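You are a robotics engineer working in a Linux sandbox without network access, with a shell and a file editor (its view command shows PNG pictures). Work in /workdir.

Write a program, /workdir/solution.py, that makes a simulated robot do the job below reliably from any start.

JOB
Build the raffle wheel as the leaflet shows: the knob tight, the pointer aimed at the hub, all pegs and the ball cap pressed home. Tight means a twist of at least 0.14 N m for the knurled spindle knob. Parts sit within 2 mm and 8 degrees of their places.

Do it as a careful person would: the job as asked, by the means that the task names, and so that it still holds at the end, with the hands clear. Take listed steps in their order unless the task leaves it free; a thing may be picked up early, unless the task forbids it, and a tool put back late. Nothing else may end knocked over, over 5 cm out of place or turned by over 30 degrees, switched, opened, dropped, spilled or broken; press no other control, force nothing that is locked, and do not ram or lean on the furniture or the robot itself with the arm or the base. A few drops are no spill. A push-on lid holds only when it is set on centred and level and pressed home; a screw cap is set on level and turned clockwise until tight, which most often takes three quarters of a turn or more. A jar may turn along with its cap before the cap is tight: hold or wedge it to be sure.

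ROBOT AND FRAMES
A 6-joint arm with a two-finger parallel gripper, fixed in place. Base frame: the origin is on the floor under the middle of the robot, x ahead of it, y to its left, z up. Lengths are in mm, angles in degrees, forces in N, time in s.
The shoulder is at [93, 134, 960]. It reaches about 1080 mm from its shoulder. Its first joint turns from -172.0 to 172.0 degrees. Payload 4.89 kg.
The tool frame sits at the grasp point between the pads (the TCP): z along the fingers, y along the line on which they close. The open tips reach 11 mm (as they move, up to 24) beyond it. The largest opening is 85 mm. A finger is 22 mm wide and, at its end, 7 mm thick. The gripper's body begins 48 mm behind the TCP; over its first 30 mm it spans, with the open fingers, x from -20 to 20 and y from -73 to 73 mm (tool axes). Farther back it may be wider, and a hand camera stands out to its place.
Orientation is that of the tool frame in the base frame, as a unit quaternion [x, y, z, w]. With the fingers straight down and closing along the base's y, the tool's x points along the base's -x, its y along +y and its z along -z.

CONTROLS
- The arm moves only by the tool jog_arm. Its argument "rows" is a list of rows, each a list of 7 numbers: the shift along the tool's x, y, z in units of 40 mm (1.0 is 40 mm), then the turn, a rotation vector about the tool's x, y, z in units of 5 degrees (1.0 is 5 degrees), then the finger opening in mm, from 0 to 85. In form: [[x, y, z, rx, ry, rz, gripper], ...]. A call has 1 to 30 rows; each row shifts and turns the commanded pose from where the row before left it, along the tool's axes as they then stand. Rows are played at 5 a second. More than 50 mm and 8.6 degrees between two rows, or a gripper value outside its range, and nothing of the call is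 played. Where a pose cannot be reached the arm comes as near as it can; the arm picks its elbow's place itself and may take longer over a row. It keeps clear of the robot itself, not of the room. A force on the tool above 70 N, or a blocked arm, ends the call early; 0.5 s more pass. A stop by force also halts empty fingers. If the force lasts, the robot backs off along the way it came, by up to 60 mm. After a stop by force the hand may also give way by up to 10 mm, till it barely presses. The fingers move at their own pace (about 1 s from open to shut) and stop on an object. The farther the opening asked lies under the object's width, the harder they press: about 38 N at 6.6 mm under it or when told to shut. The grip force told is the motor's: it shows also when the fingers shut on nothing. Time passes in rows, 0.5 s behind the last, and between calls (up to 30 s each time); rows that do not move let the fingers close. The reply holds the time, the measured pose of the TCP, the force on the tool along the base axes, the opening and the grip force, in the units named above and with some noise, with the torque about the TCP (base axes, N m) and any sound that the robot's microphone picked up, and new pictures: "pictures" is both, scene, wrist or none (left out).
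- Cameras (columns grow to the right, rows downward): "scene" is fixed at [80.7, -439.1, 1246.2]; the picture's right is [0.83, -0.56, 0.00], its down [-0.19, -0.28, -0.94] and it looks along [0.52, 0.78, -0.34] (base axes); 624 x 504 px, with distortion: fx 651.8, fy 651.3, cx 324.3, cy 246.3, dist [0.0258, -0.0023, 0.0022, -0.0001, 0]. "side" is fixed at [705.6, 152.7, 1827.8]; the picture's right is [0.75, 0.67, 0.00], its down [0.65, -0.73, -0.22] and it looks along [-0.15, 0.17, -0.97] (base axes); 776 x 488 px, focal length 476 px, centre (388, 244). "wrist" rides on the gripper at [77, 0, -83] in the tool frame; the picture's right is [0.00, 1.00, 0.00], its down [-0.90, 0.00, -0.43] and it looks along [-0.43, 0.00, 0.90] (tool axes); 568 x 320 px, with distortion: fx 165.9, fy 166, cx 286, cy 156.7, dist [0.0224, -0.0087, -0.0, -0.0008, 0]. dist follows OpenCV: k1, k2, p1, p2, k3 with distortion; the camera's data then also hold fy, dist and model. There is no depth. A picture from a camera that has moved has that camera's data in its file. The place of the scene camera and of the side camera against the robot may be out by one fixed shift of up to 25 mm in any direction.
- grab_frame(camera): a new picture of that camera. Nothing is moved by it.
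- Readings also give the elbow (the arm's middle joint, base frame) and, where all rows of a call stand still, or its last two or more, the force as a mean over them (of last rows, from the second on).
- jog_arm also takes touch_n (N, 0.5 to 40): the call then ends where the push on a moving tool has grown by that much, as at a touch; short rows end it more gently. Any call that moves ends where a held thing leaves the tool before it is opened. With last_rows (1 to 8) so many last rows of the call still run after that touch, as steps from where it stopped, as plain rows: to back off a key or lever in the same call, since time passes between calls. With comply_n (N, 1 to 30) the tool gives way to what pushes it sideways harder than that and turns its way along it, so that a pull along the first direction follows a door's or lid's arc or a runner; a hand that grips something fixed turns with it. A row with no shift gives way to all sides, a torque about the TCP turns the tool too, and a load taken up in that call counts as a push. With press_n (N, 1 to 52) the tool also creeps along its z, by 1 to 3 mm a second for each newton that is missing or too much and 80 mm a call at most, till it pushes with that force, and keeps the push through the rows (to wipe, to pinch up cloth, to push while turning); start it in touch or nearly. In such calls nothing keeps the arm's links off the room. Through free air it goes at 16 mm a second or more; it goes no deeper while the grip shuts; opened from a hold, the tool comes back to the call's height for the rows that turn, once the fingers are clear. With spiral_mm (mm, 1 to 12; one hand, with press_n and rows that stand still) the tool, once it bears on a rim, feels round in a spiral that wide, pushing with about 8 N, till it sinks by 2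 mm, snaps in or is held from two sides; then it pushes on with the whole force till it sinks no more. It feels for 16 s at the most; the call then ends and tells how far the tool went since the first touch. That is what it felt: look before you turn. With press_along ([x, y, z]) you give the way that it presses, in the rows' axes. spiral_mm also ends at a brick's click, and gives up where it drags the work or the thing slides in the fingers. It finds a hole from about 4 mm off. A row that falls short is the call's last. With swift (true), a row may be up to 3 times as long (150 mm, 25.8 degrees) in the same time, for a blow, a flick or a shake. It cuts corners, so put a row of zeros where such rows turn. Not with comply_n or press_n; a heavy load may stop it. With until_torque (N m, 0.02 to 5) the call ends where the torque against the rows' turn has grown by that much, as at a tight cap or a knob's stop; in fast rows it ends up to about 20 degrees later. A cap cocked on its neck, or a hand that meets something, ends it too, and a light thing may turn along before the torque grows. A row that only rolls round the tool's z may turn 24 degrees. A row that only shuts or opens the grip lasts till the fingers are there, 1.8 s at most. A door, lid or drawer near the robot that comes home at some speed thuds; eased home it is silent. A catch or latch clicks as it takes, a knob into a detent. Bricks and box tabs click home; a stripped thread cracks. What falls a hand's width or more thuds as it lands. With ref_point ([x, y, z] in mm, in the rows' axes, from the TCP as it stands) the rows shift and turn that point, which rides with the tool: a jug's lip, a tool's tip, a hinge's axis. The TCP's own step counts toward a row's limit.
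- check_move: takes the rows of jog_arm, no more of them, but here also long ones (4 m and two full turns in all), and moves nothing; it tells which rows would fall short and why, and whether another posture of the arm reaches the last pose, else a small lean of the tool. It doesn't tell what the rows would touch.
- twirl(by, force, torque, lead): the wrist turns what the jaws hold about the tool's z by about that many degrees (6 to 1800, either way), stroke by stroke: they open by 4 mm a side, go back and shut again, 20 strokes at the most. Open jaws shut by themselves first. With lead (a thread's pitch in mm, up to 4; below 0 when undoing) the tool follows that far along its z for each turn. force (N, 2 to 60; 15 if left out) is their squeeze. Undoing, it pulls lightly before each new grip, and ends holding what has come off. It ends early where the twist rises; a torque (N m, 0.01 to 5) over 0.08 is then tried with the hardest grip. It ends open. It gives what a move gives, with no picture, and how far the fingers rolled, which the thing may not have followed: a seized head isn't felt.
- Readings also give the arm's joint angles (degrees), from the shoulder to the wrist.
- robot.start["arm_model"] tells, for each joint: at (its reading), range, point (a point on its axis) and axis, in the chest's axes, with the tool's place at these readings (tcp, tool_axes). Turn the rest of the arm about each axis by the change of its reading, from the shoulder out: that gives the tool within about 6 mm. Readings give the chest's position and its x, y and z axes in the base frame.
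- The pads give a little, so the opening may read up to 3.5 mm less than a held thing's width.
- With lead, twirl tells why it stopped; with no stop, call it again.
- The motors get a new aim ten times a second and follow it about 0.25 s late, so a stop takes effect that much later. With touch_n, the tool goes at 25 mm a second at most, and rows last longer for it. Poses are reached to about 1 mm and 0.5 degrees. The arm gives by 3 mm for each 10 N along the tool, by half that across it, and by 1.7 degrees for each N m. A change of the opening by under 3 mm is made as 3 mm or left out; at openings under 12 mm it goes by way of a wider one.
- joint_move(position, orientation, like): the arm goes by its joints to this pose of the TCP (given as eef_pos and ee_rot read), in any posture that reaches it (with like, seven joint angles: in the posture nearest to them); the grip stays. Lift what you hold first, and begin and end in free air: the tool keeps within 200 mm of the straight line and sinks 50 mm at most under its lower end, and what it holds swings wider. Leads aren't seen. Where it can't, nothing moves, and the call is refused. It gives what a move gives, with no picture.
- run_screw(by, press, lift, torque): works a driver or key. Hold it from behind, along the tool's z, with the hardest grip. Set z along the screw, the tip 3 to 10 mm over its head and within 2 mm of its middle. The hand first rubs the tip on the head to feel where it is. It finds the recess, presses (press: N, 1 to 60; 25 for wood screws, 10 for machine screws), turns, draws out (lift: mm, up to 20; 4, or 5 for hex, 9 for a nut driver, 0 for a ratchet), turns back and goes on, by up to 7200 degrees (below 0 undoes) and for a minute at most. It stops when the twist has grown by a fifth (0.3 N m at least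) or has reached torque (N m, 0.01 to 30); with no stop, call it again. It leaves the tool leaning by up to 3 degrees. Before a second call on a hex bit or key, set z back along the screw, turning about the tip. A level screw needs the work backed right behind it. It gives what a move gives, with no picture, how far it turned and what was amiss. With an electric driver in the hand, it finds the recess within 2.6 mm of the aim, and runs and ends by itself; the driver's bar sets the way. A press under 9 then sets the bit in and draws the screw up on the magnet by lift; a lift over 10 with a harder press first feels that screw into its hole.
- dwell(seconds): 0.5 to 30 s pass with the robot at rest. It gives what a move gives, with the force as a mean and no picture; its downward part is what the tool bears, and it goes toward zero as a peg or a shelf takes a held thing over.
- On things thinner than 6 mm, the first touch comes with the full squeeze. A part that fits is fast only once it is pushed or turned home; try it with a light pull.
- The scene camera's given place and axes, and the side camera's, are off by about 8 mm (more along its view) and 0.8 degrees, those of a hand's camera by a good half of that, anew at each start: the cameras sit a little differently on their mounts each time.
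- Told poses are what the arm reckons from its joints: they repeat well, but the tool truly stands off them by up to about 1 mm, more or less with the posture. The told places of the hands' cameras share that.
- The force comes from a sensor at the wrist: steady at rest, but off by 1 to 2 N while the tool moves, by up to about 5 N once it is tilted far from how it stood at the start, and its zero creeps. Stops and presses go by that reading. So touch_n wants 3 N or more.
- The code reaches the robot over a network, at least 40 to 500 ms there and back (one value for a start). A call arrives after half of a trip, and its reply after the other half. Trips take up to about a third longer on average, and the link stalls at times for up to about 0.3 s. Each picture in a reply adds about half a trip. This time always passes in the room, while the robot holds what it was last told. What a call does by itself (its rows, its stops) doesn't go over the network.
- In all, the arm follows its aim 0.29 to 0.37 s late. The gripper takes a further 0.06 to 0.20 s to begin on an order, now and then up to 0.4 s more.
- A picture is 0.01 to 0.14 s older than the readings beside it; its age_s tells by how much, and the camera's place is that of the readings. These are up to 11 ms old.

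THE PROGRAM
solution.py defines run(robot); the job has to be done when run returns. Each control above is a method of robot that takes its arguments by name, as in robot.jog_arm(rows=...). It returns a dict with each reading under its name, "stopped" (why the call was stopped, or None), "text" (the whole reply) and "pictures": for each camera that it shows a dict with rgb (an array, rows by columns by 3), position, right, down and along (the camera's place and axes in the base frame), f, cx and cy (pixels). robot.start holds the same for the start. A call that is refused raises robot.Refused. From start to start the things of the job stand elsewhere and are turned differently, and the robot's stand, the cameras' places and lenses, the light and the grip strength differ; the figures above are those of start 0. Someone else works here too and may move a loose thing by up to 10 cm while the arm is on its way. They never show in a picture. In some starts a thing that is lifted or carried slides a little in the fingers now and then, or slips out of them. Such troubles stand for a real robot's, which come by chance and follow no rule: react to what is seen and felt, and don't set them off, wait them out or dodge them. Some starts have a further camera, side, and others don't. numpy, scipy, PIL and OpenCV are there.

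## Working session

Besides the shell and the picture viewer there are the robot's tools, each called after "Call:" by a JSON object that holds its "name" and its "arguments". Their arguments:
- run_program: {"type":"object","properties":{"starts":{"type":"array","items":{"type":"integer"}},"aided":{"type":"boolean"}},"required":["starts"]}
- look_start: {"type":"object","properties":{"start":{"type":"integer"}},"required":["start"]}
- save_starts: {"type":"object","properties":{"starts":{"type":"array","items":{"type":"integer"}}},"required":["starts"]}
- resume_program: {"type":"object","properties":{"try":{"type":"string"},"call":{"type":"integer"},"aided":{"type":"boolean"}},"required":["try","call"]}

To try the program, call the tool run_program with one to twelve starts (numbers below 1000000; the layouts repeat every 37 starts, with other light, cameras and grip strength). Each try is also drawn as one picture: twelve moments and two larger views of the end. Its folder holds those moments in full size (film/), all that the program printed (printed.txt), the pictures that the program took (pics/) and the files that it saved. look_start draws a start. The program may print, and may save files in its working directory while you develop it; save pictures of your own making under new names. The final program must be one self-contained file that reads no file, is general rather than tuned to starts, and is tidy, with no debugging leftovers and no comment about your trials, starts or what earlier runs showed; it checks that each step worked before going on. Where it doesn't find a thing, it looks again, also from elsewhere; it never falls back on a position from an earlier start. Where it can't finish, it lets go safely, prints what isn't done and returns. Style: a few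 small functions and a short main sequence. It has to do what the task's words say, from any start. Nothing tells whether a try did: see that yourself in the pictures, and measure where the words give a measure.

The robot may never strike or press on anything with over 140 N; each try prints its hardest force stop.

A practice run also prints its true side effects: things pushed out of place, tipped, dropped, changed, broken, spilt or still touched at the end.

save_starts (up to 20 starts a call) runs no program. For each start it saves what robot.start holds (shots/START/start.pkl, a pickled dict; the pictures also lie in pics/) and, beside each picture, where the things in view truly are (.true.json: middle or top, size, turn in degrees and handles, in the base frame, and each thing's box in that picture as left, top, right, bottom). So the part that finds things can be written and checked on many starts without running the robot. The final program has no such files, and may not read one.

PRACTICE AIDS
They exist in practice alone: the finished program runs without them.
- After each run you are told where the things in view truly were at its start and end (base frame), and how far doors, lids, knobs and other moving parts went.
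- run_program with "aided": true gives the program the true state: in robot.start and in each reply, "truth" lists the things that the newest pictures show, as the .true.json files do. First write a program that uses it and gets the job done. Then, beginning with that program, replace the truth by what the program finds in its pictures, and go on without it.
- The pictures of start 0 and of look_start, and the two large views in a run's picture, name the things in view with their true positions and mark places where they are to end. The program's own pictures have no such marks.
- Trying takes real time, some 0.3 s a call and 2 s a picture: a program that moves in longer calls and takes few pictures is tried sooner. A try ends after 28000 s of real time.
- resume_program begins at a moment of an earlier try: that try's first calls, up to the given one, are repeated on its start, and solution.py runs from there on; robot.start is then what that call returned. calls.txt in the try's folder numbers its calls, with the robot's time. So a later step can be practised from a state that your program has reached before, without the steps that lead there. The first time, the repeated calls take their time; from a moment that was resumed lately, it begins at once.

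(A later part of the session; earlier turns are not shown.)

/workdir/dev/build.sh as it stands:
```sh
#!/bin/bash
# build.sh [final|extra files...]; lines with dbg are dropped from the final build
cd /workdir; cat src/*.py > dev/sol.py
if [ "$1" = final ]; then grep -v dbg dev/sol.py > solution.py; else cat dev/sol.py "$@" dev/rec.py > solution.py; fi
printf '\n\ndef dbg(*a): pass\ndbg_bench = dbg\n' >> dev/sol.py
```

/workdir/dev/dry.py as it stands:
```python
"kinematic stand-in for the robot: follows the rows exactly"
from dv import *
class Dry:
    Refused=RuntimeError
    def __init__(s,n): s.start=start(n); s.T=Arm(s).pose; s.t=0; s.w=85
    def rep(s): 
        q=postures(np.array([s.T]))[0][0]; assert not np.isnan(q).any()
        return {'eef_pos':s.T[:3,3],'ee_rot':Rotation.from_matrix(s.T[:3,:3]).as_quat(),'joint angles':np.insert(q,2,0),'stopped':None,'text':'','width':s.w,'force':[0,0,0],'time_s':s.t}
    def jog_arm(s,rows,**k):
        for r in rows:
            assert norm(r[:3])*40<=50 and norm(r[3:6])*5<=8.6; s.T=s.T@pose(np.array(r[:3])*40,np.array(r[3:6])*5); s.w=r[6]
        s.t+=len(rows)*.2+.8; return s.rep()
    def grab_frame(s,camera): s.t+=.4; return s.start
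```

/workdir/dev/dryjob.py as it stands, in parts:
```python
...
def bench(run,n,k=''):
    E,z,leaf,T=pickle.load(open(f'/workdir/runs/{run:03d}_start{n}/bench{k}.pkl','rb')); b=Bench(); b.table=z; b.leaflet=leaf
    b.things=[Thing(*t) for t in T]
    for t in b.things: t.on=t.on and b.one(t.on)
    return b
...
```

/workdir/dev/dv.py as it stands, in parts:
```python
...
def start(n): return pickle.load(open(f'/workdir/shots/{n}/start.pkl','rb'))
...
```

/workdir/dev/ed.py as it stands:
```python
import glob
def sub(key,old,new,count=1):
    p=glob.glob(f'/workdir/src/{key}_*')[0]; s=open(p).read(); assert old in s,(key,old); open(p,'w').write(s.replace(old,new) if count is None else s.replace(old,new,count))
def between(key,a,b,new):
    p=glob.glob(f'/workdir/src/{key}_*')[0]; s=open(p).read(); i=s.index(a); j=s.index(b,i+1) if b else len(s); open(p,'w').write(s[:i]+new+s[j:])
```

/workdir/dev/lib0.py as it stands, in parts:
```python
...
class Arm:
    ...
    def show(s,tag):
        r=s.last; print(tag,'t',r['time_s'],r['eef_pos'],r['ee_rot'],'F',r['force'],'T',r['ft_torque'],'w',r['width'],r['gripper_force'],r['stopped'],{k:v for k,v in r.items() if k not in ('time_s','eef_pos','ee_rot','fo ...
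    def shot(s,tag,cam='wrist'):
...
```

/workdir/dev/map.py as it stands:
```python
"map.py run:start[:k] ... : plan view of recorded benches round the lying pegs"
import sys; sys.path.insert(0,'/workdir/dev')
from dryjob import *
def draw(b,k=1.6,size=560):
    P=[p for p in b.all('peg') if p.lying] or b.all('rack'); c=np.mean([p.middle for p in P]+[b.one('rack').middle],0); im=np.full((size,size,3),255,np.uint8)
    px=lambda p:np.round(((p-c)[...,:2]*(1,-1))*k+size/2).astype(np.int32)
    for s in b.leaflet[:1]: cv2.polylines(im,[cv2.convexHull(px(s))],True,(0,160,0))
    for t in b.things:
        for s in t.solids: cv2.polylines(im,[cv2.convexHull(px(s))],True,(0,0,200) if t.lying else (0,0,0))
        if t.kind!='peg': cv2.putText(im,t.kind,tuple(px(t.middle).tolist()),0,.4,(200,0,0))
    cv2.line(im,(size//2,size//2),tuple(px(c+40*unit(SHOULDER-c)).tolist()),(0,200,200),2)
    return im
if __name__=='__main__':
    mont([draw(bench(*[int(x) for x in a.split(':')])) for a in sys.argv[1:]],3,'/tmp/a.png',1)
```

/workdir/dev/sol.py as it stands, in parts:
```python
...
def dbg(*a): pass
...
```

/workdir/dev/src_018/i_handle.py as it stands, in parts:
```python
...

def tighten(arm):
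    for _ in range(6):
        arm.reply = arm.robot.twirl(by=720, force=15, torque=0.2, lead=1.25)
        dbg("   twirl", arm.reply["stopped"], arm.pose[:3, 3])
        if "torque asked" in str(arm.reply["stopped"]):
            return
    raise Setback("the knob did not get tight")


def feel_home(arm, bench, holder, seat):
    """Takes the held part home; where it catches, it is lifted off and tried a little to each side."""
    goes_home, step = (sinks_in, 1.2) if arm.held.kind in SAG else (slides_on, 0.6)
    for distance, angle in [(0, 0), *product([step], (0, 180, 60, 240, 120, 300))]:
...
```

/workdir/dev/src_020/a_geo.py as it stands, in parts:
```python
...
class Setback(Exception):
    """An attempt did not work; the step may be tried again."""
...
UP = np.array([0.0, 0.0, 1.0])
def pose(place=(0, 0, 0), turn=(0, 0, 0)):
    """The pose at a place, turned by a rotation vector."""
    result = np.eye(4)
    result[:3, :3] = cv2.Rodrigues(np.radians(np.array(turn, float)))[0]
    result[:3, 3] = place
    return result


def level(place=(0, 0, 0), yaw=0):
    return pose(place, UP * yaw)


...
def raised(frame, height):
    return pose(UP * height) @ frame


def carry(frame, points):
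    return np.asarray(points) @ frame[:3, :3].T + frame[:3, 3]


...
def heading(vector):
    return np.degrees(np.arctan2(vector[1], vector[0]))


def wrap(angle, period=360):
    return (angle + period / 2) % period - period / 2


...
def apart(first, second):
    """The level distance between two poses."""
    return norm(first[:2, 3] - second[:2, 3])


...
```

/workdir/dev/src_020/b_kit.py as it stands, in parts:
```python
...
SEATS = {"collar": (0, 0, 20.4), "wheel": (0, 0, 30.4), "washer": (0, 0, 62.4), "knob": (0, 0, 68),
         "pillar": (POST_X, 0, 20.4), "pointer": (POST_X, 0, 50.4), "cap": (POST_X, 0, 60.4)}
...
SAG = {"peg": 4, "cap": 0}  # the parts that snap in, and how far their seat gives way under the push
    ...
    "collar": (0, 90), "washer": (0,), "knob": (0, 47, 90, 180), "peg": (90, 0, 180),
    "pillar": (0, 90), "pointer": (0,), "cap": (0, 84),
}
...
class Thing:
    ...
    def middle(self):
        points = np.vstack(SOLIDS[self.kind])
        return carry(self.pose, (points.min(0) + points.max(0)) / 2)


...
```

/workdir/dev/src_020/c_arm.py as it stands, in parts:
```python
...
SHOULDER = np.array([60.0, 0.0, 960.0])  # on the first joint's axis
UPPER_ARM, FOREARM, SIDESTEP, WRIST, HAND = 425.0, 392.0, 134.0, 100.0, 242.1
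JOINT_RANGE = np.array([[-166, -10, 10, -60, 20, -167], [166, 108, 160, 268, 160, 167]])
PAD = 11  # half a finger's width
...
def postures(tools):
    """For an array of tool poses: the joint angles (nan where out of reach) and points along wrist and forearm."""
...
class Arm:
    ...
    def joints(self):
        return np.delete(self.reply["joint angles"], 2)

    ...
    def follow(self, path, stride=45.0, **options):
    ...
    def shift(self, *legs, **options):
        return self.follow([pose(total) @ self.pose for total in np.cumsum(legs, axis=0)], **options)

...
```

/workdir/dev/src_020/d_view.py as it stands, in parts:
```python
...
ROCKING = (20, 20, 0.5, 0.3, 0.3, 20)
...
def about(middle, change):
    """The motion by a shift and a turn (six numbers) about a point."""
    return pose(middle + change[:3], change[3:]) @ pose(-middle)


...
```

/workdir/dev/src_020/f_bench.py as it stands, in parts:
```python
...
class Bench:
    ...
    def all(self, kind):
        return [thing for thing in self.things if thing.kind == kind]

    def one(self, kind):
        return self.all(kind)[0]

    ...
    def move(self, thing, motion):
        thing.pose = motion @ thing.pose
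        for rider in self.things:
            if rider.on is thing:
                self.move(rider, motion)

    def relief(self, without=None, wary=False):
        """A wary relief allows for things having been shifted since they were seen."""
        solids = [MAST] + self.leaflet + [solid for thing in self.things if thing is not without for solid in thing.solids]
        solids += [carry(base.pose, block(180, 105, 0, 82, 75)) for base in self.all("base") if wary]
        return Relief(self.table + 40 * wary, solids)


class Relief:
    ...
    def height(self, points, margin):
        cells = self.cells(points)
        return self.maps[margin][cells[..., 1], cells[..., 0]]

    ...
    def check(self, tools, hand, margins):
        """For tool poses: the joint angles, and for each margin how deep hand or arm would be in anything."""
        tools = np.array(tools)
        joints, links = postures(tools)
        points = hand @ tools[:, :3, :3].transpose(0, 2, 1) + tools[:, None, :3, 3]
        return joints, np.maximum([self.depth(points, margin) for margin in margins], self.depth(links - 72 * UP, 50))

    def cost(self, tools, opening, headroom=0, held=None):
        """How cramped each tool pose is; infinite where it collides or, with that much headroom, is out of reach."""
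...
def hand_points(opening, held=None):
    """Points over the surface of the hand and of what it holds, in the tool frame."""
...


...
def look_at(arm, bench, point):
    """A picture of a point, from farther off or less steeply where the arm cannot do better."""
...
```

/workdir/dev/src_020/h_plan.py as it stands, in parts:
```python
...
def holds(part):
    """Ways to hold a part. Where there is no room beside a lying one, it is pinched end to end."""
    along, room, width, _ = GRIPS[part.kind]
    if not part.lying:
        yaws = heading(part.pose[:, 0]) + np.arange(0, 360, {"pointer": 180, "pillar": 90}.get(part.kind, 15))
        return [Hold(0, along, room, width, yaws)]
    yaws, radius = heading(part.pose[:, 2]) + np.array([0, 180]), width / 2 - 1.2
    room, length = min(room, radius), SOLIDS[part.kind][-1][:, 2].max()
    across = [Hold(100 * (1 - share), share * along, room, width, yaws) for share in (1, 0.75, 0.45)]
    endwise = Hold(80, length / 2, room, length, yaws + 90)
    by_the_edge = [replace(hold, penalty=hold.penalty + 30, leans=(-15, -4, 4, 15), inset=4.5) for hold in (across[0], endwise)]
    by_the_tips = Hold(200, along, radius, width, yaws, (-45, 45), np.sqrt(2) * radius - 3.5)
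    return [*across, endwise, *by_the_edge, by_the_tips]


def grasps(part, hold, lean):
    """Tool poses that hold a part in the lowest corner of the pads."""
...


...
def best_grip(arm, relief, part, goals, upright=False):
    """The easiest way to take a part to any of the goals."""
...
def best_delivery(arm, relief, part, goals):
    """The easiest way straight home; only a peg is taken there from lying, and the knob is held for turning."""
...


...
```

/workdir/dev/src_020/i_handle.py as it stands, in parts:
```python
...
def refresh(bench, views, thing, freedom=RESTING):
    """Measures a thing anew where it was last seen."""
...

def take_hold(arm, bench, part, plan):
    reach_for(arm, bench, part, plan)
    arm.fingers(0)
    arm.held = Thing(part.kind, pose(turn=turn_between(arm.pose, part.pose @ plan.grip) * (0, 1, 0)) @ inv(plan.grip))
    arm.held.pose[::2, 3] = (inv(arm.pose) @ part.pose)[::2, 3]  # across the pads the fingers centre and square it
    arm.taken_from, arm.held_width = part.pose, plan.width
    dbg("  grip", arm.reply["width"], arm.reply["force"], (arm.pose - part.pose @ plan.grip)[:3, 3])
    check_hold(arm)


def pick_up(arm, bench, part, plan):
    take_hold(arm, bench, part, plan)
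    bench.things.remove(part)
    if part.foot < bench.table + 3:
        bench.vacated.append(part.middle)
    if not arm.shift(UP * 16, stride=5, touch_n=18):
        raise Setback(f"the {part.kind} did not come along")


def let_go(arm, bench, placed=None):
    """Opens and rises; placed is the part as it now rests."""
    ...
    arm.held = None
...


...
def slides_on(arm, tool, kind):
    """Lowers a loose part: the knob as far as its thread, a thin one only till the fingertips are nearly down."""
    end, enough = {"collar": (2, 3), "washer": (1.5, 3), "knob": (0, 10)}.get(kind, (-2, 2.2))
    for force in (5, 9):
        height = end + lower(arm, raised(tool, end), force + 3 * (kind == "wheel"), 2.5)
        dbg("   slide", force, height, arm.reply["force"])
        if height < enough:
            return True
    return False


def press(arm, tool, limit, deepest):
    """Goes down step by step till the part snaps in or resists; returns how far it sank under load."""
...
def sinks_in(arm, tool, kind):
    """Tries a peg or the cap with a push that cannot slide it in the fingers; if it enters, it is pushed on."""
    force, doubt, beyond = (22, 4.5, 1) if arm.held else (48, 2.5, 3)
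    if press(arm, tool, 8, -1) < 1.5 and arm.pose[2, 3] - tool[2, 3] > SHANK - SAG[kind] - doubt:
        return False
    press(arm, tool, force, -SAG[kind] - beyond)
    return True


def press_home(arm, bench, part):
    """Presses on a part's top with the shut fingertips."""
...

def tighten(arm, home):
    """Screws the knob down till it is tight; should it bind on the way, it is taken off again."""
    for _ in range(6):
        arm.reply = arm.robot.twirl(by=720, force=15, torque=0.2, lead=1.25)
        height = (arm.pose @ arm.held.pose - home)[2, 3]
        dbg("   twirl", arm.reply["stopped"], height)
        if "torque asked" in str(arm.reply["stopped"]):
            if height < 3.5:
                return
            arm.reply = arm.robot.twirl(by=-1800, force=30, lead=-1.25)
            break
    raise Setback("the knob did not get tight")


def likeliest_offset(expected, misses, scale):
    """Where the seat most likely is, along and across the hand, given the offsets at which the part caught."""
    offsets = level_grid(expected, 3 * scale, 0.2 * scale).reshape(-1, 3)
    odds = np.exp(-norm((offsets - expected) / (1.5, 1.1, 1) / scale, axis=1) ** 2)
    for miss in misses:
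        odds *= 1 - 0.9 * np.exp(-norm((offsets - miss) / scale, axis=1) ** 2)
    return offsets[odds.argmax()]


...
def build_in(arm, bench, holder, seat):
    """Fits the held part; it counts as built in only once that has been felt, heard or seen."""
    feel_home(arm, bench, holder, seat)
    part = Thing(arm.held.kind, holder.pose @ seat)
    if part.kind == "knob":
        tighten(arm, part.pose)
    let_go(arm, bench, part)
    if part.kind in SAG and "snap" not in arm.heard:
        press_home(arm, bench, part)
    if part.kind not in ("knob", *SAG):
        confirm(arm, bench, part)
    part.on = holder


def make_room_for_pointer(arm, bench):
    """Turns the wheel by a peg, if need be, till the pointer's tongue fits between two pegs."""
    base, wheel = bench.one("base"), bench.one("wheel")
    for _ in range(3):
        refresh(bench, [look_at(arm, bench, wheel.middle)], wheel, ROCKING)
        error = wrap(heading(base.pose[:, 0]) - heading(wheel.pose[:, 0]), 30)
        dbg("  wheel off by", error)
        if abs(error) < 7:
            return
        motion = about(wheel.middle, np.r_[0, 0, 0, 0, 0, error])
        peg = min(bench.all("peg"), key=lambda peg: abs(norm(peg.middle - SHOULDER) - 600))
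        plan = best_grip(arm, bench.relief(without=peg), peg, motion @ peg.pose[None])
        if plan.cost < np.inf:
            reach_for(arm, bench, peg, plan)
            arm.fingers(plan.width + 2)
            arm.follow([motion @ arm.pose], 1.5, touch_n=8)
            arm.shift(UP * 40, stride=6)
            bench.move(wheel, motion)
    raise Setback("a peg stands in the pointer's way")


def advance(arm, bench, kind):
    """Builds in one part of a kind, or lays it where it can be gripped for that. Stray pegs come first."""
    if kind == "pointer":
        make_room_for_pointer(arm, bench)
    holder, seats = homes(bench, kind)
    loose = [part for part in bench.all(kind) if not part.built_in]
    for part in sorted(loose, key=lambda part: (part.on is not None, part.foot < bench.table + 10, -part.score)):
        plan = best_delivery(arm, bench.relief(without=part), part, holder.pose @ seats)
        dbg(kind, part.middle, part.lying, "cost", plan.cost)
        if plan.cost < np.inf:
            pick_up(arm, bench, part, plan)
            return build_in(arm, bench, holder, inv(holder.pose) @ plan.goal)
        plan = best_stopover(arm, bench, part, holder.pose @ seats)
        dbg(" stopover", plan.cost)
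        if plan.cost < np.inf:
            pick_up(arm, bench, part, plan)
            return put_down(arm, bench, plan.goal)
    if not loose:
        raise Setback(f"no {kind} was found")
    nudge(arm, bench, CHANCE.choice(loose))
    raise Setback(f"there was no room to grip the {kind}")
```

```bash
cd /workdir; cat src/f_bench.py; cat dev/dryjob.py
```

```text
# ---------------------------------------------------------------- keeping clear

CELL, MAP_REACH = 2, 1300
MAST = block(150, 170, 0, 2000, -300)  # the robot's own body, behind the arm


class Bench:
    """What is known of the table and of the things on it."""

    def __init__(self):
        self.table = 750.0  # a table's usual height, until it is measured
        self.leaflet = [block(MAP_REACH, MAP_REACH, 0, self.table + LEAFLET_TOP)]  # anywhere, until it is found
        self.things = []
        self.vacated = []  # places on the table where parts lay

    def all(self, kind):
        return [thing for thing in self.things if thing.kind == kind]

    def one(self, kind):
        return self.all(kind)[0]

    def steps_left(self):
        built = [thing.kind for thing in self.things if thing.built_in]
        return [kind for number, kind in enumerate(ORDER) if ORDER[:number].count(kind) >= built.count(kind)]

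    def move(self, thing, motion):
        thing.pose = motion @ thing.pose
        for rider in self.things:
            if rider.on is thing:
                self.move(rider, motion)

    def relief(self, without=None, wary=False):
        """A wary relief allows for things having been shifted since they were seen."""
        solids = [MAST] + self.leaflet + [solid for thing in self.things if thing is not without for solid in thing.solids]
        solids += [carry(base.pose, block(180, 105, 0, 82, 75)) for base in self.all("base") if wary]
        return Relief(self.table + 40 * wary, solids)


class Relief:
    """Height maps of the table top, in which everything is widened by a margin."""

    def __init__(self, table, solids):
        heights = np.full((2 * MAP_REACH // CELL,) * 2, table, np.float32)
        for solid in sorted(solids, key=lambda solid: solid[:, 2].max()):
            cv2.fillConvexPoly(heights, cv2.convexHull(self.cells(solid)), max(solid[:, 2].max(), table))
        self.maps = {margin: cv2.dilate(heights, cv2.getStructuringElement(cv2.MORPH_ELLIPSE, (margin + 1,) * 2))
                     for margin in (0, 2, 4, 6, 12)}
        self.maps[50] = cv2.dilate(heights, np.ones((51, 51)))

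    @staticmethod
    def cells(points):
        return ((points[..., :2] + MAP_REACH) / CELL + 0.5).clip(0, 2 * MAP_REACH // CELL - 1).astype(np.int32)

    def height(self, points, margin):
        cells = self.cells(points)
        return self.maps[margin][cells[..., 1], cells[..., 0]]

    def depth(self, points, margin):
        """How deep the lowest of the points lies in anything."""
        return (self.height(points, margin) - points[..., 2]).max(-1)

    def check(self, tools, hand, margins):
        """For tool poses: the joint angles, and for each margin how deep hand or arm would be in anything."""
        tools = np.array(tools)
        joints, links = postures(tools)
        points = hand @ tools[:, :3, :3].transpose(0, 2, 1) + tools[:, None, :3, 3]
        return joints, np.maximum([self.depth(points, margin) for margin in margins], self.depth(links - 72 * UP, 50))

    def cost(self, tools, opening, headroom=0, held=None):
        """How cramped each tool pose is; infinite where it collides or, with that much headroom, is out of reach."""
        joints, depths = self.check(tools, hand_points(opening, held), (0, 2, 6, 12))
        above = postures(raised(np.array(tools), headroom))[0]
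        stretched, folded = 30 - np.minimum(joints, above)[:, 2], np.maximum(joints, above)[:, 2] - 140
        cost = [100, 60, 15] @ (depths[1:] > 0) + 2 * np.maximum(stretched, folded).clip(0)
        return np.where((depths[0] < 0) & (folded < 14), cost, np.inf), joints


@cache
def box_surface(box):
    grid = np.array(list(product(*(np.linspace(low, high, int((high - low) / 12) + 2) for low, high in box))))
    return grid[(grid[:, :, None] == np.array(box)).any((1, 2))]


def hand_points(opening, held=None):
    """Points over the surface of the hand and of what it holds, in the tool frame."""
    return np.vstack([box_surface(box) for box in hand_boxes(opening)] + (held.solids if held else []))


def arcs(start, goal):
    """Ways between two tool poses: turning either way round, and drawing in or straightening up on the way."""
    yaws = [heading(tool[:3, 1]) - 90 for tool in (start, goal)]
    leans = [turn_between(hand_pose(UP, yaw, 0), tool) for yaw, tool in zip(yaws, (start, goal))]
    inward = unit((SHOULDER - (start + goal)[:3, 3] / 2) * (1, 1, 0))
    short = wrap(yaws[1] - yaws[0])
    for draw, straighten, turn in product((0, 100, -100, 220, -220), (0, 1), (short, short - np.copysign(360, short))):
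        swing = np.hypot(turn, norm(leans[1] - leans[0]) + straighten * 3 * max(map(norm, leans)))
        rows = int(max(np.hypot(norm((goal - start)[:3, 3]), 3.2 * draw) / 41, swing / 8.2)) + 1
        yield [hand_pose(((1 - t) * start + t * goal)[:3, 3] + inward * draw * np.sin(np.pi * t), yaws[0] + t * turn, 0)
               @ pose(turn=((1 - t) * leans[0] + t * leans[1]) * (1 - straighten * np.sin(np.pi * t)))
               for t in np.linspace(0, 1, 2 * rows + 1)]


def travel(arm, bench, goal, settle=0, guarded=False):
    """Goes over everything to a pose and comes down on it, at least by settle; if guarded, a touch ends the descent."""
    relief, routes = bench.relief(wary=apart(arm.pose, goal) > 60), []
    hand = hand_points(max(arm.opening, arm.reply["width"]), arm.held)
    for path in map(np.array, sorted(arcs(arm.pose, raised(goal, settle)), key=len)):
        if routes and len(path) > min(routes, key=lambda route: route[0])[0]:
            break
        needed = path[:, 2, 3] + relief.check(path, hand, (12,))[1][0] + 12
        ramps = needed - 8 * np.maximum(np.abs(np.subtract.outer(*[range(len(path))] * 2)) - 3, 0)
        path[:, 2, 3] = np.maximum(path[:, 2, 3], ramps.max(1))
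        joints = postures(path)[0][1:]
        joints = joints[np.isfinite(joints[:9, 0]).argmax():]  # the arm may begin just outside the range that is kept to
        if np.abs(np.diff(joints, axis=0, prepend=[arm.joints])).max() < 45:
            routes.append((len(path) + max(needed.max() - bench.table - 160, 0) / 4, path))
    if not routes:
        raise Setback("there is no free way for the arm")
    path = min(routes, key=lambda route: route[0])[1]
    rise, fall = path[0, 2, 3] - arm.pose[2, 3], path[-1, 2, 3] - goal[2, 3]
    down = [raised(goal, height) for height in (fall, fall / 2, min(fall / 4, 3), 0) if fall > 2]
    over = [path[0]] * (2 if rise > 4 else 0) + list(path[2::2])
    if not (arm.follow(over) and arm.follow(down[1:], 5, touch_n=10) if guarded else arm.follow(over + down)):
        raise Setback(arm.reply["stopped"] or "the arm fell short")


def viewpoints(arm, bench, point, distance):
    """Tool poses that show a point just past the fingers, the steepest and nearest views first."""
    eye = np.array([77, 0, -83]) + distance * unit(np.array([-0.26, 0, 1]))
    choices = list(product(range(0, 360, 15), (10, -5, -17, -30, -42, -55)))
    tools = [hand_pose(point, yaw, lean) @ pose(-eye) for yaw, lean in choices]
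    cost, joints = bench.relief(wary=True).cost(raised(np.array(tools), -10), arm.opening, 50)
    cost += [abs(lean + 17) for _, lean in choices] + 0.2 * np.nan_to_num(np.abs(joints - arm.joints).max(1))
    return [tools[i] for i in np.argsort(cost) if cost[i] < np.inf]


def look_at(arm, bench, point):
    """A picture of a point, from farther off or less steeply where the arm cannot do better."""
    for inward, distance in ((0, 230), (0, 300), (100, 230), (200, 300)):
        tools = viewpoints(arm, bench, point + inward * unit((SHOULDER - point) * (1, 1, 0)), distance)
        if tools:
            travel(arm, bench, tools[0])
            break
    return arm.look()


"plans the whole job on recorded benches, with vision and contact stubbed"
import sys,time; sys.path.insert(0,'/workdir/dev')
from dry import *
def stub():
    def look(arm):
        p=dict(arm.robot.start['pictures']['wrist']); M=arm.pose@inv(Arm(arm.robot).pose)
        for k in ('right','down','along'): p[k]=M[:3,:3]@p[k]
        p['position']=carry(M,p['position']); arm.robot.t+=.4; return View(p,arm)
    Arm.look=look; sol.refresh=lambda *a:None; sol.holding=lambda arm:arm.held is not None; sol.tighten=sol.confirm=lambda *a:None
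    sol.fit=lambda views,thing,*a,**k:thing
    sol.press_home=lambda *a:None; sol.sinks_in=sol.slides_on=lambda arm,tool,kind:arm.follow([tool],2.5); sol.find_pin=lambda *a:None
    pu=sol.pick_up
    def pick(arm,bench,part,grip):
        t=part.pose@grip.grip; log.append(f"{part.kind[:3]}{'L' if part.lying else ''}{-np.degrees(np.arcsin(t[2,0])):.0f}"); pu(arm,bench,part,grip)
    sol.pick_up=pick
    sol.dbg=lambda *a: log.append(f"{'S' if a[0]==' stopover' else ''}({a[-1]:.0f})") if a[0]==' stopover' or a[0] in GRIPS else None
log=[]
def job(n,b):
    r=Dry(n%37); arm=Arm(r); log.clear(); t0=time.time()
    try:
        for _ in range(40):
            if b.steps_left(): advance(arm,b,b.steps_left()[0])
    except Setback as e: log.append(f'SETBACK {e}')
    print(n,f't={r.t:.0f} cpu={time.time()-t0:.0f}',' '.join(log).replace(') ',')'),flush=True)
def bench(run,n,k=''):
    E,z,leaf,T=pickle.load(open(f'/workdir/runs/{run:03d}_start{n}/bench{k}.pkl','rb')); b=Bench(); b.table=z; b.leaflet=leaf
    b.things=[Thing(*t) for t in T]
    for t in b.things: t.on=t.on and b.one(t.on)
    return b
if __name__=='__main__':
    stub()
    if len(sys.argv)==1:
        for n,b in pickle.load(open('/tmp/b.pkl','rb')).items(): job(n,b)
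    for a in sys.argv[1:]:
        for d in sorted(glob.glob(f'/workdir/runs/{a}/bench.pkl')):
            run,n=d.split('/')[-2].split('_start'); job(int(n),bench(int(run),int(n)))
```

```bash
cd /workdir; cat src/g_survey.py
```

```text
# ---------------------------------------------------------------- looking round

def overview(arm, bench, bearing, radius):
    place = carry(level(SHOULDER * (1, 1, 0), bearing), (radius, 0, bench.table + LEAFLET_TOP + 40))
    travel(arm, bench, hand_pose(place, bearing + 90, -12))
    return arm.look()


def sweep(arm, bench, attempt):
    """Pictures from high up, along an arc over the base."""
    way = (bench.one("base").middle - SHOULDER)[:2]
    radius = np.clip(norm(way) - 50, 480, 700)
    bearings = heading(way) + np.degrees(np.linspace(-400, 400, 8) / radius) * (1 + 0.15 * (attempt % 3))
    if heading(arm.pose[:3, 3] - SHOULDER) > heading(way):
        bearings = bearings[::-1]
    return [overview(arm, bench, bearing, radius) for bearing in bearings]


def locate(bench, views, kind, sure=0.45):
    """Finds the base, the wheel or the rack in the pictures and notes its place; tells whether it was found."""
    known = bench.all(kind)
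    found = [fit(nearest_views(views, thing.middle), thing, FAR) for thing in known]
    if not found or found[0].score < 0.6:
        height = known[0].pose[2, 3] if known and known[0].on else bench.table
        others = [thing.solids[0] for thing in bench.things if thing.kind in LARGE[:LARGE.index(kind)]]
        below = np.mean([view.pose[:3, 3] for view in views], 0)
        found += find(views, ways_to_lie(kind, height), Relief(height, others), below, 750, 8)
    dbg(kind, np.array([t.score for t in found]))
    best = surest(found)
    if not best or best.score < sure:
        return False
    if known:
        bench.move(known[0], best.pose @ inv(known[0].pose))
    else:
        bench.things.append(best)
    return True


def locate_all(bench, views, kinds, sure=0.45):
    for kind in kinds:
        if not locate(bench, views, kind, sure):
            raise Setback(f"the {kind} was not found")


def views_round(arm, bench, point, count, distance=220):
    """Pictures of a point from sides as unlike as the arm can reach."""
    tools = viewpoints(arm, bench, point, distance) + viewpoints(arm, bench, point, distance + 50)
    chosen = tools[:1]
    for _ in tools[1:count]:
        chosen.append(max(tools, key=lambda tool: min(norm(turn_between(tool, other)) + 100 * norm((tool - other)[:3, 2])
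                                                      for other in chosen)))
    views = []
    for tool in sorted(chosen, key=lambda tool: -arm.joints[5] * postures(tool[None])[0][0, 5]):
        travel(arm, bench, tool)
        views.append(arm.look())
    return views or [look_at(arm, bench, point)]


def place_camera(arm, views):
    """Measures roughly where the camera sits, from the open fingers, which stand out in the mean of the pictures."""
    blend = copy(views[0])
    blend.rgb, blend.clear, blend.pose = np.mean([view.rgb for view in views], 0), np.ones_like(blend.clear), arm.mount
    starts = [Thing("fingers", pose(shift)) for shift in product((-5, 0, 5), repeat=3)]
    fingers = surest(fit([blend], start, FAR, (20, 20, 20, FIXED, FIXED, FIXED)) for start in starts)
    dbg("fingers", fingers.score, -fingers.pose[:3, 3] @ arm.mount[:3, :3])
    if fingers.score > 0.5:
        arm.errors[:3] = -fingers.pose[:3, 3] @ arm.mount[:3, :3]
    return [view.correct(arm.errors) for view in views]


def calibrate(arm, bench):
    """Measures the errors of camera and joints, and the table's height, from pictures of the lying wheel."""
    wheel, spread = bench.one("wheel"), np.repeat((40, 6, 2.5), (3, 3, 4))
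    views = views_round(arm, bench, wheel.middle, 8)
    locate_all(bench, views[-1:], ["wheel"], sure=0.35)

    def motion(guess):
        return about(wheel.middle, np.r_[guess[10:13], 0, 0, guess[13]])

    def gaps(guess, matches):
        pixels = [misfit(view.correct(guess[:10]), matched, motion(guess)) for view, matched in zip(views, matches)]
        return np.concatenate(pixels + 30 * [guess[:10] / spread])

    for reach in (7, 4, 2.5, 1.5, 1.2):
        matches = [match(view.correct(arm.errors), wheel, reach) for view in views]
        best = least_squares(gaps, np.r_[arm.errors, np.zeros(4)], loss="soft_l1", f_scale=reach / 6, args=[matches]).x
        arm.errors, wheel.pose = best[:10], motion(best) @ wheel.pose
    dbg("cal", arm.errors.round(2), wheel.pose[2, 3], [round(float(fit([view], wheel, ()).score), 2) for view in views])
    if fit(views, wheel, ()).score < 0.7:
        arm.errors = np.zeros(10)
        raise Setback("the pictures of the wheel do not agree")
    bench.table = bench.one("base").pose[2, 3] = wheel.pose[2, 3]


def get_bearings(arm, bench, attempt):
    """Finds base, wheel and leaflet, beginning where the scene camera looks, and calibrates the hand camera."""
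    scene = arm.robot.start["pictures"]["scene"]
    eye, along = np.array(scene["position"]), np.array(scene["along"])
    aim = heading(eye + along * (bench.table - eye[2]) / along[2] - SHOULDER)
    bench.things = []
    if not any(locate(bench, [overview(arm, bench, aim + offset + 7 * attempt, 520)], "base")
               for offset in (0, 20, -20, 40, -40, 60, -60, 80, -80)):
        raise Setback("the base was not found")
    views = place_camera(arm, sweep(arm, bench, attempt))
    locate_all(bench, views, ("base", "wheel"), sure=0.2)
    bench.leaflet = find_leaflet(views, bench.table)
    calibrate(arm, bench)


def standing_pegs(views, holder, holes):
    """A peg for each hole, the surest first."""
    pegs = []
    for hole in holes:
        peg = Thing("peg", holder.pose @ pose(hole - SHANK * UP), on=holder)
        near = nearest_views(views, peg.middle)
        peg = fit(near, peg, (2, 1.5), SLIDING)
        pegs.append(replace(peg, score=peg.score - 0.3 * (holder.kind == "rack" and stands_out(near, peg) < 0.1)))
    dbg("standing", holder.kind, np.sort([peg.score for peg in pegs]))
    return sorted(pegs, key=lambda peg: -peg.score)


def note_threaded_part(bench, views, kind):
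    """A part that slipped from the fingers may have fallen onto its pin, and even home."""
    base = bench.one("base")
    home = base.pose @ pose(SEATS[kind])
    part = surest(fit(views, Thing(kind, raised(home, height)), NEAR, (1, 1, 5, FIXED, FIXED, 5)) for height in range(0, 50, 4))
    dbg("threaded", kind, part.score, stands_out(views, part), (part.pose - home)[:3, 3])
    if part.score > 0.55 and (kind in LARGE or stands_out(views, part) > 0.1) and apart(part.pose, home) < 4:
        is_home = part.foot < home[2, 3] + 2 and kind not in ("knob", "cap")
        bench.things = [thing for thing in bench.things if thing.kind != kind]
        bench.things.append(replace(part, pose=home, on=base) if is_home else part)


def note_pegs(bench, views, pegs_in):
    """Notes the pegs in the rack, those that were pressed into the wheel, and any that merely stands on a hole."""
    in_wheel = standing_pegs(views, bench.one("wheel"), WHEEL_HOLES)
    perched = [fit(nearest_views(views, peg.middle), Thing("peg", raised(peg.pose, SHANK)), NEAR, (2, 2, 2, FIXED, FIXED, FIXED))
               for peg in in_wheel[pegs_in:]]
    dbg("perched", np.sort([peg.score for peg in perched]))
    bench.things += in_wheel[:pegs_in] + [peg for peg in perched if peg.score > 0.55]
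    bench.things += [peg for peg in standing_pegs(views, bench.one("rack"), RACK_HOLES) if peg.score > 0.45]


def examine(arm, bench, thing):
    """What a doubtful find turns out to be from close by; it may be a part that has toppled."""
    views, ground = views_round(arm, bench, thing.middle, 3, 180), bench.relief()
    found = [part for tilt in TILTS[thing.kind]
             for part in find(views, ways_to_lie(thing.kind, thing.foot, tilt), ground, thing.middle, 40, 1, 7)]
    dbg(" examine", thing.kind, thing.score, thing.middle, [(round(part.score, 2), round(part.pose[2, 2], 1)) for part in found])
    return surest(found) or replace(thing, score=0)


def note_loose_parts(arm, bench, views, fallen):
    """Looks on the table, and on what stands on it, for the parts not accounted for; one kind may have fallen."""
    large, ground = [bench.one(kind) for kind in LARGE], bench.relief()
    tops = [(bench.table, large[0].middle, 750)] + [(thing.solids[0][:, 2].max(), thing.middle, 200) for thing in large]

    def is_new(part):
        is_missed = len(bench.all(part.kind)) < ORDER.count(part.kind)
        return is_missed and all(norm(part.middle - other.middle) > 11 for other in bench.things)

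    for kind in ("collar", "pointer", "pillar", "knob", "washer", "cap", "peg"):  # the least mistakable first
        missing = ORDER.count(kind) - len(bench.all(kind))
        tilts = TILTS[kind] if kind == fallen != "peg" else TILTS[kind][:1]
        found = [part for (height, middle, reach), tilt in product(tops, tilts) if missing > 0 for part in
                 find(views, ways_to_lie(kind, height, tilt), ground, middle, reach, 2 if reach < 300 else 4 + 2 * missing)]
        dbg(kind, missing, np.sort([t.score for t in found])[::-1][:missing + 2])
        for part in sorted(found, key=lambda part: -part.score)[:missing + 3]:
            if is_new(part) and (part.score < 0.62 or len(tilts) > 1):
                part = examine(arm, bench, part)
            if is_new(part) and part.score > 0.48:
                bench.things.append(part)


def survey(arm, bench, attempt):
    """Looks over the whole table, from other places at each attempt, and lists what is on it."""
    pegs_in, due = sum(peg.built_in for peg in bench.all("peg")), bench.steps_left()[0]
    views = sweep(arm, bench, attempt)
    locate_all(bench, views, ["base"])
    base = bench.one("base")
    close = views_round(arm, bench, base.middle, 3)
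    locate_all(bench, close, ["base"], sure=0.25)
    bench.things = [thing for thing in bench.things if thing.kind in LARGE or thing.on is base]
    if attempt and due != "peg":
        note_threaded_part(bench, close, due)
    views += close
    locate_all(bench, views, ["wheel", "rack"])
    rack = bench.one("rack")
    row = heading(rack.middle - base.middle) + 25 * attempt
    for thing, radius, angles in ((base, 190, (90, 230, 290)), (rack, 150, (-144, -72, 0, 72, 144))):
        views += [look_at(arm, bench, carry(level(thing.middle, row + angle), (radius, 0, 0))) for angle in angles]
    note_pegs(bench, views, pegs_in)
    note_loose_parts(arm, bench, views, due if attempt else None)
    dbg_bench(arm, bench)
```

```bash
cd /workdir; cat > /tmp/far.py <<'E'
import sys; sys.path.insert(0,'/workdir/dev')
from dryjob import *
import glob
print(glob.glob('/workdir/runs/020_start177/bench*'))
b=bench(20,177,'')
peg=max(b.all('peg'),key=lambda p:norm(p.middle-SHOULDER))
print(peg.middle, heading(peg.pose[:,2]), peg.score)
r=Dry(177%37); print([ (j['range']) for j in r.start['arm_model']['joints']] if 'joints' in r.start['arm_model'] else r.start['arm_model'])
sol.JOINT_RANGE[:]=[[-999]*6,[999]*6]
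h=holds(peg)[3]
for lean in (-45,-50,-55,-60,45,55):
  for yaw in (170,180,190,199,210,220,230,240):
    t=grasps(peg,replace(h,yaws=[yaw+(180 if lean>0 else 0)]),lean)
    print(lean,yaw,postures(t)[0].round(0),postures(raised(t,70))[0][0,2].round(0))
E
dev/build.sh; python /tmp/far.py 2>&1 | cut -c1-300 | head -60
```

```text
['/workdir/runs/020_start177/bench.pkl', '/workdir/runs/020_start177/bench5.pkl', '/workdir/runs/020_start177/bench7.pkl', '/workdir/runs/020_start177/bench2.pkl', '/workdir/runs/020_start177/bench3.pkl', '/workdir/runs/020_start177/bench6.pkl', '/workdir/runs/020_start177/bench4.pkl', '/workdir/run
[993.01 498.39 756.48] -71.22127582705086 0.6551583177340609
{'at': [48.77, -1.41, 0.0, 108.7, 107.38, 90.02, 48.78], 'range': [[-170.0, 170.0], [-95.0, 112.0], [0.0, 0.0], [2.0, 164.0], [-66.0, 273.0], [-170.0, 170.0], [-175.0, 175.0]], 'point': [[60.0, 0.0, 0.0], [-43.8, 91.0, 0.0], [-43.8, 91.0, 0.0], [47.8, -3.3, 424.9], [294.5, 278.2, 308.4], [199.0, 361
-45 170 [[nan nan nan nan nan nan]] nan
-45 180 [[nan nan nan nan nan nan]] nan
-45 190 [[  23.   89.   14.  147.   99. -171.]] 18.0
-45 199 [[  21.   86.   21.  152.   92. -178.]] 24.0
-45 210 [[ 19.  85.  23. 152.  82. 172.]] 26.0
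-45 220 [[ 17.  85.  22. 150.  74. 163.]] 24.0
-45 230 [[ 15.  88.  16. 143.  66. 154.]] 19.0
-45 240 [[nan nan nan nan nan nan]] nan
-50 170 [[nan nan nan nan nan nan]] nan
-50 180 [[nan nan nan nan nan nan]] 12.0
-50 190 [[  23.   88.   20.  157.  100. -171.]] 24.0
-50 199 [[  21.   86.   25.  161.   92. -179.]] 29.0
-50 210 [[ 19.  84.  27. 161.  81. 173.]] 31.0
-50 220 [[ 17.  85.  26. 159.  72. 164.]] 30.0
-50 230 [[ 15.  87.  21. 152.  64. 155.]] 25.0
-50 240 [[ 13.  93.   8. 140.  56. 145.]] 15.0
-55 170 [[nan nan nan nan nan nan]] nan
-55 180 [[  26.   97.    4.  153.  111. -165.]] 16.0
-55 190 [[  23.   89.   22.  165.  101. -172.]] 27.0
-55 199 [[  21.   86.   27.  169.   92. -179.]] 32.0
-55 210 [[ 19.  85.  30. 169.  81. 173.]] 34.0
-55 220 [[ 16.  86.  28. 166.  71. 166.]] 33.0
-55 230 [[ 14.  88.  23. 160.  61. 157.]] 28.0
-55 240 [[ 12.  93.  12. 148.  53. 148.]] 19.0
-60 170 [[nan nan nan nan nan nan]] nan
-60 180 [[nan nan nan nan nan nan]] 17.0
-60 190 [[  24.   91.   22.  171.  102. -173.]] 28.0
-60 199 [[  21.   88.   28.  175.   92. -179.]] 33.0
-60 210 [[ 18.  87.  30. 176.  80. 174.]] 35.0
-60 220 [[ 16.  87.  28. 173.  69. 167.]] 34.0
-60 230 [[ 14.  90.  23. 167.  59. 160.]] 29.0
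-60 240 [[ 12.  95.  10. 154.  50. 151.]] 20.0
45 170 [[nan nan nan nan nan nan]] nan
45 180 [[nan nan nan nan nan nan]] nan
45 190 [[ 23.  89.  14. 147.  99.   9.]] 18.0
45 199 [[ 21.  86.  21. 152.  92.   2.]] 24.0
45 210 [[ 19.  85.  23. 152.  82.  -8.]] 26.0
45 220 [[ 17.  85.  22. 150.  74. -17.]] 24.0
45 230 [[ 15.  88.  16. 143.  66. -26.]] 19.0
45 240 [[nan nan nan nan nan nan]] nan
55 170 [[nan nan nan nan nan nan]] nan
55 180 [[ 26.  97.   4. 153. 111.  15.]] 16.0
55 190 [[ 23.  89.  22. 165. 101.   8.]] 27.0
55 199 [[ 21.  86.  27. 169.  92.   1.]] 32.0
55 210 [[ 19.  85.  30. 169.  81.  -7.]] 34.0
55 220 [[ 16.  86.  28. 166.  71. -14.]] 33.0
55 230 [[ 14.  88.  23. 160.  61. -23.]] 28.0
55 240 [[ 12.  93.  12. 148.  53. -32.]] 19.0
```

```bash
cd /workdir; cat > /tmp/far.py <<'E'
import sys; sys.path.insert(0,'/workdir/dev')
from dryjob import *
b=bench(20,177,'5')
peg=max(b.all('peg'),key=lambda p:norm(p.middle-SHOULDER))
print(peg.middle, heading(peg.pose[:,2]), peg.score, b.table)
print([(t.kind,t.middle.round(0)) for t in b.things if norm(t.middle-peg.middle)<250])
h=holds(peg)[3]; rel=b.relief(without=peg)
for lean in (36,38,40,42,45):
  for yaw in (19,):
    t=grasps(peg,replace(h,yaws=[yaw]),lean)
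    j,d=rel.check(t,hand_points(38),(0,2,6,12))
    pts=carry(t[0],hand_points(38)); k=(rel.height(pts,0)-pts[:,2]).argmax()
    print(lean,yaw,j.round(0),d.T.round(1),hand_points(38)[k],pts[k].round(0), rel.cost(t,38,70)[0])
E
python /tmp/far.py 2>&1 | cut -c1-400 | head -60; python dev/map.py 20:177
```

```text
[992.79 498.07 756.48] -71.86019198571013 0.776645466567648 750.4821875610172
[('rack', array([790., 504., 758.])), ('pointer', array([798., 360., 755.])), ('cap', array([957., 447., 762.])), ('peg', array([993., 498., 756.]))]
36 19 [[nan nan nan nan nan nan]] [[-1.7 -1.7 -1.7 -1.7]] [11.   19.   23.04] [985. 515. 752.] [inf]
38 19 [[nan nan nan nan nan nan]] [[-1.7 -1.7 -1.7 -1.7]] [11.   19.   23.04] [985. 516. 752.] [inf]
40 19 [[ 21.  88.  12. 141.  91.   2.]] [[-1.7 -1.7 -1.7 -1.7]] [11.   19.   23.04] [985. 516. 752.] [35.38]
42 19 [[ 21.  87.  17. 146.  91.   2.]] [[0.7 0.7 0.7 0.7]] [101.   -9.5 -75. ] [870. 446. 765.] [inf]
45 19 [[ 21.  86.  21. 152.  92.   2.]] [[7.7 7.7 7.7 7.7]] [101.   -9.5 -75. ] [870. 446. 758.] [inf]
```

```bash
cd /workdir; grep -h twirl runs/0{15,18,20}_*/dbg.txt | sed -E 's/-?[0-9]+\.?[0-9]*//g' | sort | uniq -c; grep -n "def apart" -A3 src/a_geo.py; cat dev/x20.py | head -90
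```

```text
     16 [ ]    twirl None 
      2 [ ]    twirl None [     ]
      6 [ ]    twirl None [    ]
      5 [ ]    twirl None [   ]
     34 [ ]    twirl None [  ]
      1 [ ]    twirl the grip shut on nothing 
      5 [ ]    twirl the jaws are shut, and hold nothing 
      9 [ ]    twirl the twist at the wrist rose to the torque asked for 
      3 [ ]    twirl the twist at the wrist rose to the torque asked for [    ]
      2 [ ]    twirl the twist at the wrist rose to the torque asked for [   ]
     16 [ ]    twirl the twist at the wrist rose to the torque asked for [  ]
68:def apart(first, second):
69-    """The level distance between two poses."""
70-    return norm(first[:2, 3] - second[:2, 3])
71-


SIG = {118: (222.8, 481.2, 996.5), 119: (393.7, 235.3, 999.7), 120: (48.4, 433.7, 1075.4), 121: (545.0, 131.5, 1063.8), 122: (242.3, 485.2, 1035.4), 123: (174.5, 444.8, 1093.5), 124: (327.8, 545.9, 1045.4), 125: (286.5, 510.0, 1011.9), 140: (430.1, 263.8, 1060.3), 141: (170.0, 578.0, 1077.1), 143: (225.2, -387.3, 1015.8), 146: (537.1, 202.5, 1007.4)}
_main = run


def stage(arm, bench, kind, tilt):
    part = bench.one(kind); relief = bench.relief(without=part); plans = []
    for place in [part.middle]:
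        for yaw in range(0, 360, 45):
            plans.append(best_grip(arm, relief, part, at_rest(kind, np.r_[place[:2], bench.table], yaw, tilt).pose @ symmetry(kind)))
    plan = cheapest(plans); dbg('STAGE', kind, tilt, plan.cost)
    pick_up(arm, bench, part, plan); put_down(arm, bench, plan.goal)


def drop(arm, bench, kind, over, lean):
    part = bench.one(kind); relief = bench.relief(without=part)
    plan = best_grip(arm, relief, part, part.pose[None]); pick_up(arm, bench, part, plan)
    goal = arm.pose.copy(); goal[:3, 3] = over
    travel(arm, bench, goal @ pose(turn=(0, lean, 0))); arm.fingers(60); arm.held = None; arm.shift(UP * 30)


def free_places(bench, part=None):
    relief = bench.relief(without=part); mid = np.mean([t.middle for t in bench.things if t.kind in PINS and t.kind != 'wheel'], 0)
    grid = level_grid(np.r_[mid[:2], bench.table], 160, 40).reshape(-1, 3)
    return sorted(grid[relief.height(grid, 50) < bench.table + 1], key=lambda p: norm(p - mid) + abs(norm(p - SHOULDER) - 650))


def run(robot):
    global Arm, Bench, build_in, survey, make_room_for_pointer
    n = min(SIG, key=lambda n: norm(np.subtract(SIG[n], robot.start['eef_pos'])))
    if norm(np.subtract(SIG[n], robot.start['eef_pos'])) > 1 or n not in (119, 122, 124, 140, 146): return _main(robot)
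    arm, bench = Arm(robot), Bench()
    get_bearings(arm, bench, 0); survey(arm, bench, 0)
    if n == 124:
        for kind in ORDER[:4]: advance(arm, bench, kind)
        while sum(p.built_in for p in bench.all('peg')) < 3:
            part = [p for p in bench.all('peg') if p.on and not p.built_in][0]; holder, seats = homes(bench, 'peg')
            plan = best_delivery(arm, bench.relief(without=part), part, holder.pose @ seats)
            pick_up(arm, bench, part, plan); build_in(arm, bench, holder, inv(holder.pose) @ plan.goal)
        _all = bench.all; bench.all = lambda kind: [t for t in _all(kind) if kind != 'peg' or t.built_in]
        advance(arm, bench, 'pillar')
        base = bench.one('base'); true = base.pose
        for yaw in (13, 0):
            base.pose = true @ level(yaw=yaw + (heading(bench.one('wheel').pose[:, 0]) - heading(true[:, 0]) if yaw else 0))
            try: make_room_for_pointer(arm, bench)
            except Setback as e: print(e)
        advance(arm, bench, 'pointer'); advance(arm, bench, 'cap')
        return
    kind = {119: 'knob', 120: 'knob', 121: 'cap', 122: 'pillar', 123: 'collar', 125: 'pointer', 140: 'knob', 146: 'cap'}[n]
    if n in (122, 140, 146): drop(arm, bench, kind, carry(bench.one('base').pose, (70, -60, 110 - 40 * (n == 122))), 55 if n == 122 else 10)
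    else: stage(arm, bench, kind, TILTS[kind][1] if kind == 'cap' else 90)
    if n == 120: stage(arm, bench, kind, 180)
    left = [kind]; bench.steps_left = lambda: list(left); _survey = survey
    Arm, Bench, survey, make_room_for_pointer = lambda r: arm, lambda: bench, lambda a, b, k: _survey(a, b, k + 1), lambda *a: None

    def build_in(arm, bench, holder, seat):
        look_past_load(arm); print('DELIVERED', arm.reply['time_s']); left.clear(); free_hand(arm, bench)
    _main(robot)
```

```bash
cd /workdir; cat > /tmp/e.py <<'E'
import sys; sys.path.insert(0,'/workdir/dev')
from ed import *
between('i','def tighten(arm, home):','def likeliest_offset','''def tighten(arm):
    """Screws the held knob down till the wrist feels it tight."""
    for _ in range(6):
        arm.reply = arm.robot.twirl(by=720, force=15, torque=0.2, lead=1.25)
        dbg("   twirl", arm.reply["stopped"])
        if arm.reply["stopped"]:
            break
    if "torque asked" not in str(arm.reply["stopped"]):
        raise Setback("the knob did not get tight")


''')
sub('i','tighten(arm, part.pose)','tighten(arm)')
sub('b','"cap": (0, 84),','"cap": (0, 84, 180),')
sub('i','{"collar": (2, 3), "washer": (1.5, 3), "knob": (0, 10)}','{"collar": (2, 8), "washer": (1.5, 3.5), "knob": (0, 10)}')
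sub('i','''    force, doubt, beyond = (22, 4.5, 1) if arm.held else (48, 2.5, 3)
''','''    force, doubt, beyond = (22, 4.5, 1) if arm.held else (48, 2.5, 3)
    unloaded = arm.reply["force"][2]
''')
sub('i','''    press(arm, tool, force, -SAG[kind] - beyond)
''','''    press(arm, tool, force, -SAG[kind] - beyond)
    if kind == "cap" and "snap" not in arm.heard and arm.reply["force"][2] < unloaded + 3:
        raise Setback("the cap did not meet its pin")
''')
sub('i','''    if not arm.shift(UP * 16, stride=5, touch_n=18):
''','''    if not arm.shift(UP * 16, stride=5, touch_n=18):
        let_go(arm, bench, part)
''')
between('i','def make_room_for_pointer','def advance','''def fasten_in_place(arm, bench, part):
    """Finishes a knob or cap that is on its pin already, as pulling it off might lift the base."""
    base, arm.heard = bench.one("base"), ""
    if part.kind == "knob":
        take_hold(arm, bench, part, best_delivery(arm, bench.relief(without=part), part, part.pose[None]))
        tighten(arm)
        let_go(arm, bench)
    part.pose = base.pose @ pose(SEATS[part.kind])
    if part.kind == "cap":
        press_home(arm, bench, part)
    part.on = base


def make_room_for_pointer(arm, bench):
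    """Turns the wheel by its hub, if need be, till the pointer's tongue fits between two pegs."""
    base, wheel = bench.one("base"), bench.one("wheel")
    for _ in range(3):
        refresh(bench, [look_at(arm, bench, wheel.middle)], wheel, ROCKING)
        error = wrap(heading(base.pose[:, 0]) - heading(wheel.pose[:, 0]), 30)
        dbg("  wheel off by", error)
        if abs(error) < 7:
            return
        take_hold(arm, bench, wheel, best_grip(arm, bench.relief(without=wheel), wheel, wheel.pose[None] @ level(yaw=error)))
        motion = about(wheel.middle, np.r_[0, 0, 0, 0, 0, error])
        arm.follow([motion @ arm.pose], touch_n=8)
        bench.move(wheel, motion)
        let_go(arm, bench)
    raise Setback("a peg stands in the pointer's way")


''')
sub('i','''def take_hold(arm, bench, part, plan):
''','''def take_hold(arm, bench, part, plan):
    if plan.cost == np.inf:
        raise Setback(f"there was no room to grip the {part.kind}")
''')
sub('i','''        plan = best_delivery(arm, bench.relief(without=part), part, holder.pose @ seats)
''','''        if kind in ("knob", "cap") and part.pose[2, 2] > 0.9 and apart(part.pose, holder.pose @ seats[0]) < 4:
            return fasten_in_place(arm, bench, part)
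        plan = best_delivery(arm, bench.relief(without=part), part, holder.pose @ seats)
''')
sub('h','''    by_the_edge = [''','''    askew = replace(endwise, penalty=130, yaws=np.r_[yaws + 80, yaws + 100])
    by_the_edge = [''')
sub('h','return [*across, endwise, *by_the_edge, by_the_tips]','return [*across, endwise, *by_the_edge, askew, by_the_tips]')
sub('c','-167], [166, 108, 160, 268, 160, 167]])','-174], [166, 108, 160, 268, 160, 174]])')
sub('f','''        cost = [100, 60, 15] @ (depths[1:] > 0) + 2 * np.maximum(stretched, folded).clip(0)
''','''        twisted = np.abs(joints[:, 5]) - 160
        cost = [100, 60, 15] @ (depths[1:] > 0) + 2 * np.maximum(stretched, folded).clip(0) + 12 * twisted.clip(0)
''')
E
python /tmp/e.py; dev/build.sh; (timeout 550 python dev/dryjob.py '020_start177' & timeout 550 python dev/dryjob.py '020_start180'; wait)
```

```text
180 t=614 cpu=37 (10)col0 (10)whe0 (10)was0 (10)kno0 (119)pegL30 (inf)S(inf)(inf)S(249)pegL-30 (inf)S(350)pegL-30 (132)pegL30 (125)pegL30 (123)pegL30 (21)peg-30 (21)peg-30 (22)peg-30 (21)peg-30 (22)peg-30 (21)peg-30 (23)peg-30 (20)peg-30 (50)pil0 (45)poi0 (45)cap-15
177 t=650 cpu=42 (16)col0 (16)whe0 (156)was-30 (9)kno0 (123)pegL45 (139)pegL30 (inf)S(168)pegL-30 (203)pegL-30 (inf)S(291)pegL-15 (inf)S(445)pegL-45 (128)pegL30 (144)pegL30 (127)pegL45 (30)peg-30 (23)peg-30 (22)peg-30 (23)peg-30 (23)peg-30 (30)peg-30 (52)pil0 (52)poi0 (73)cap-30
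```

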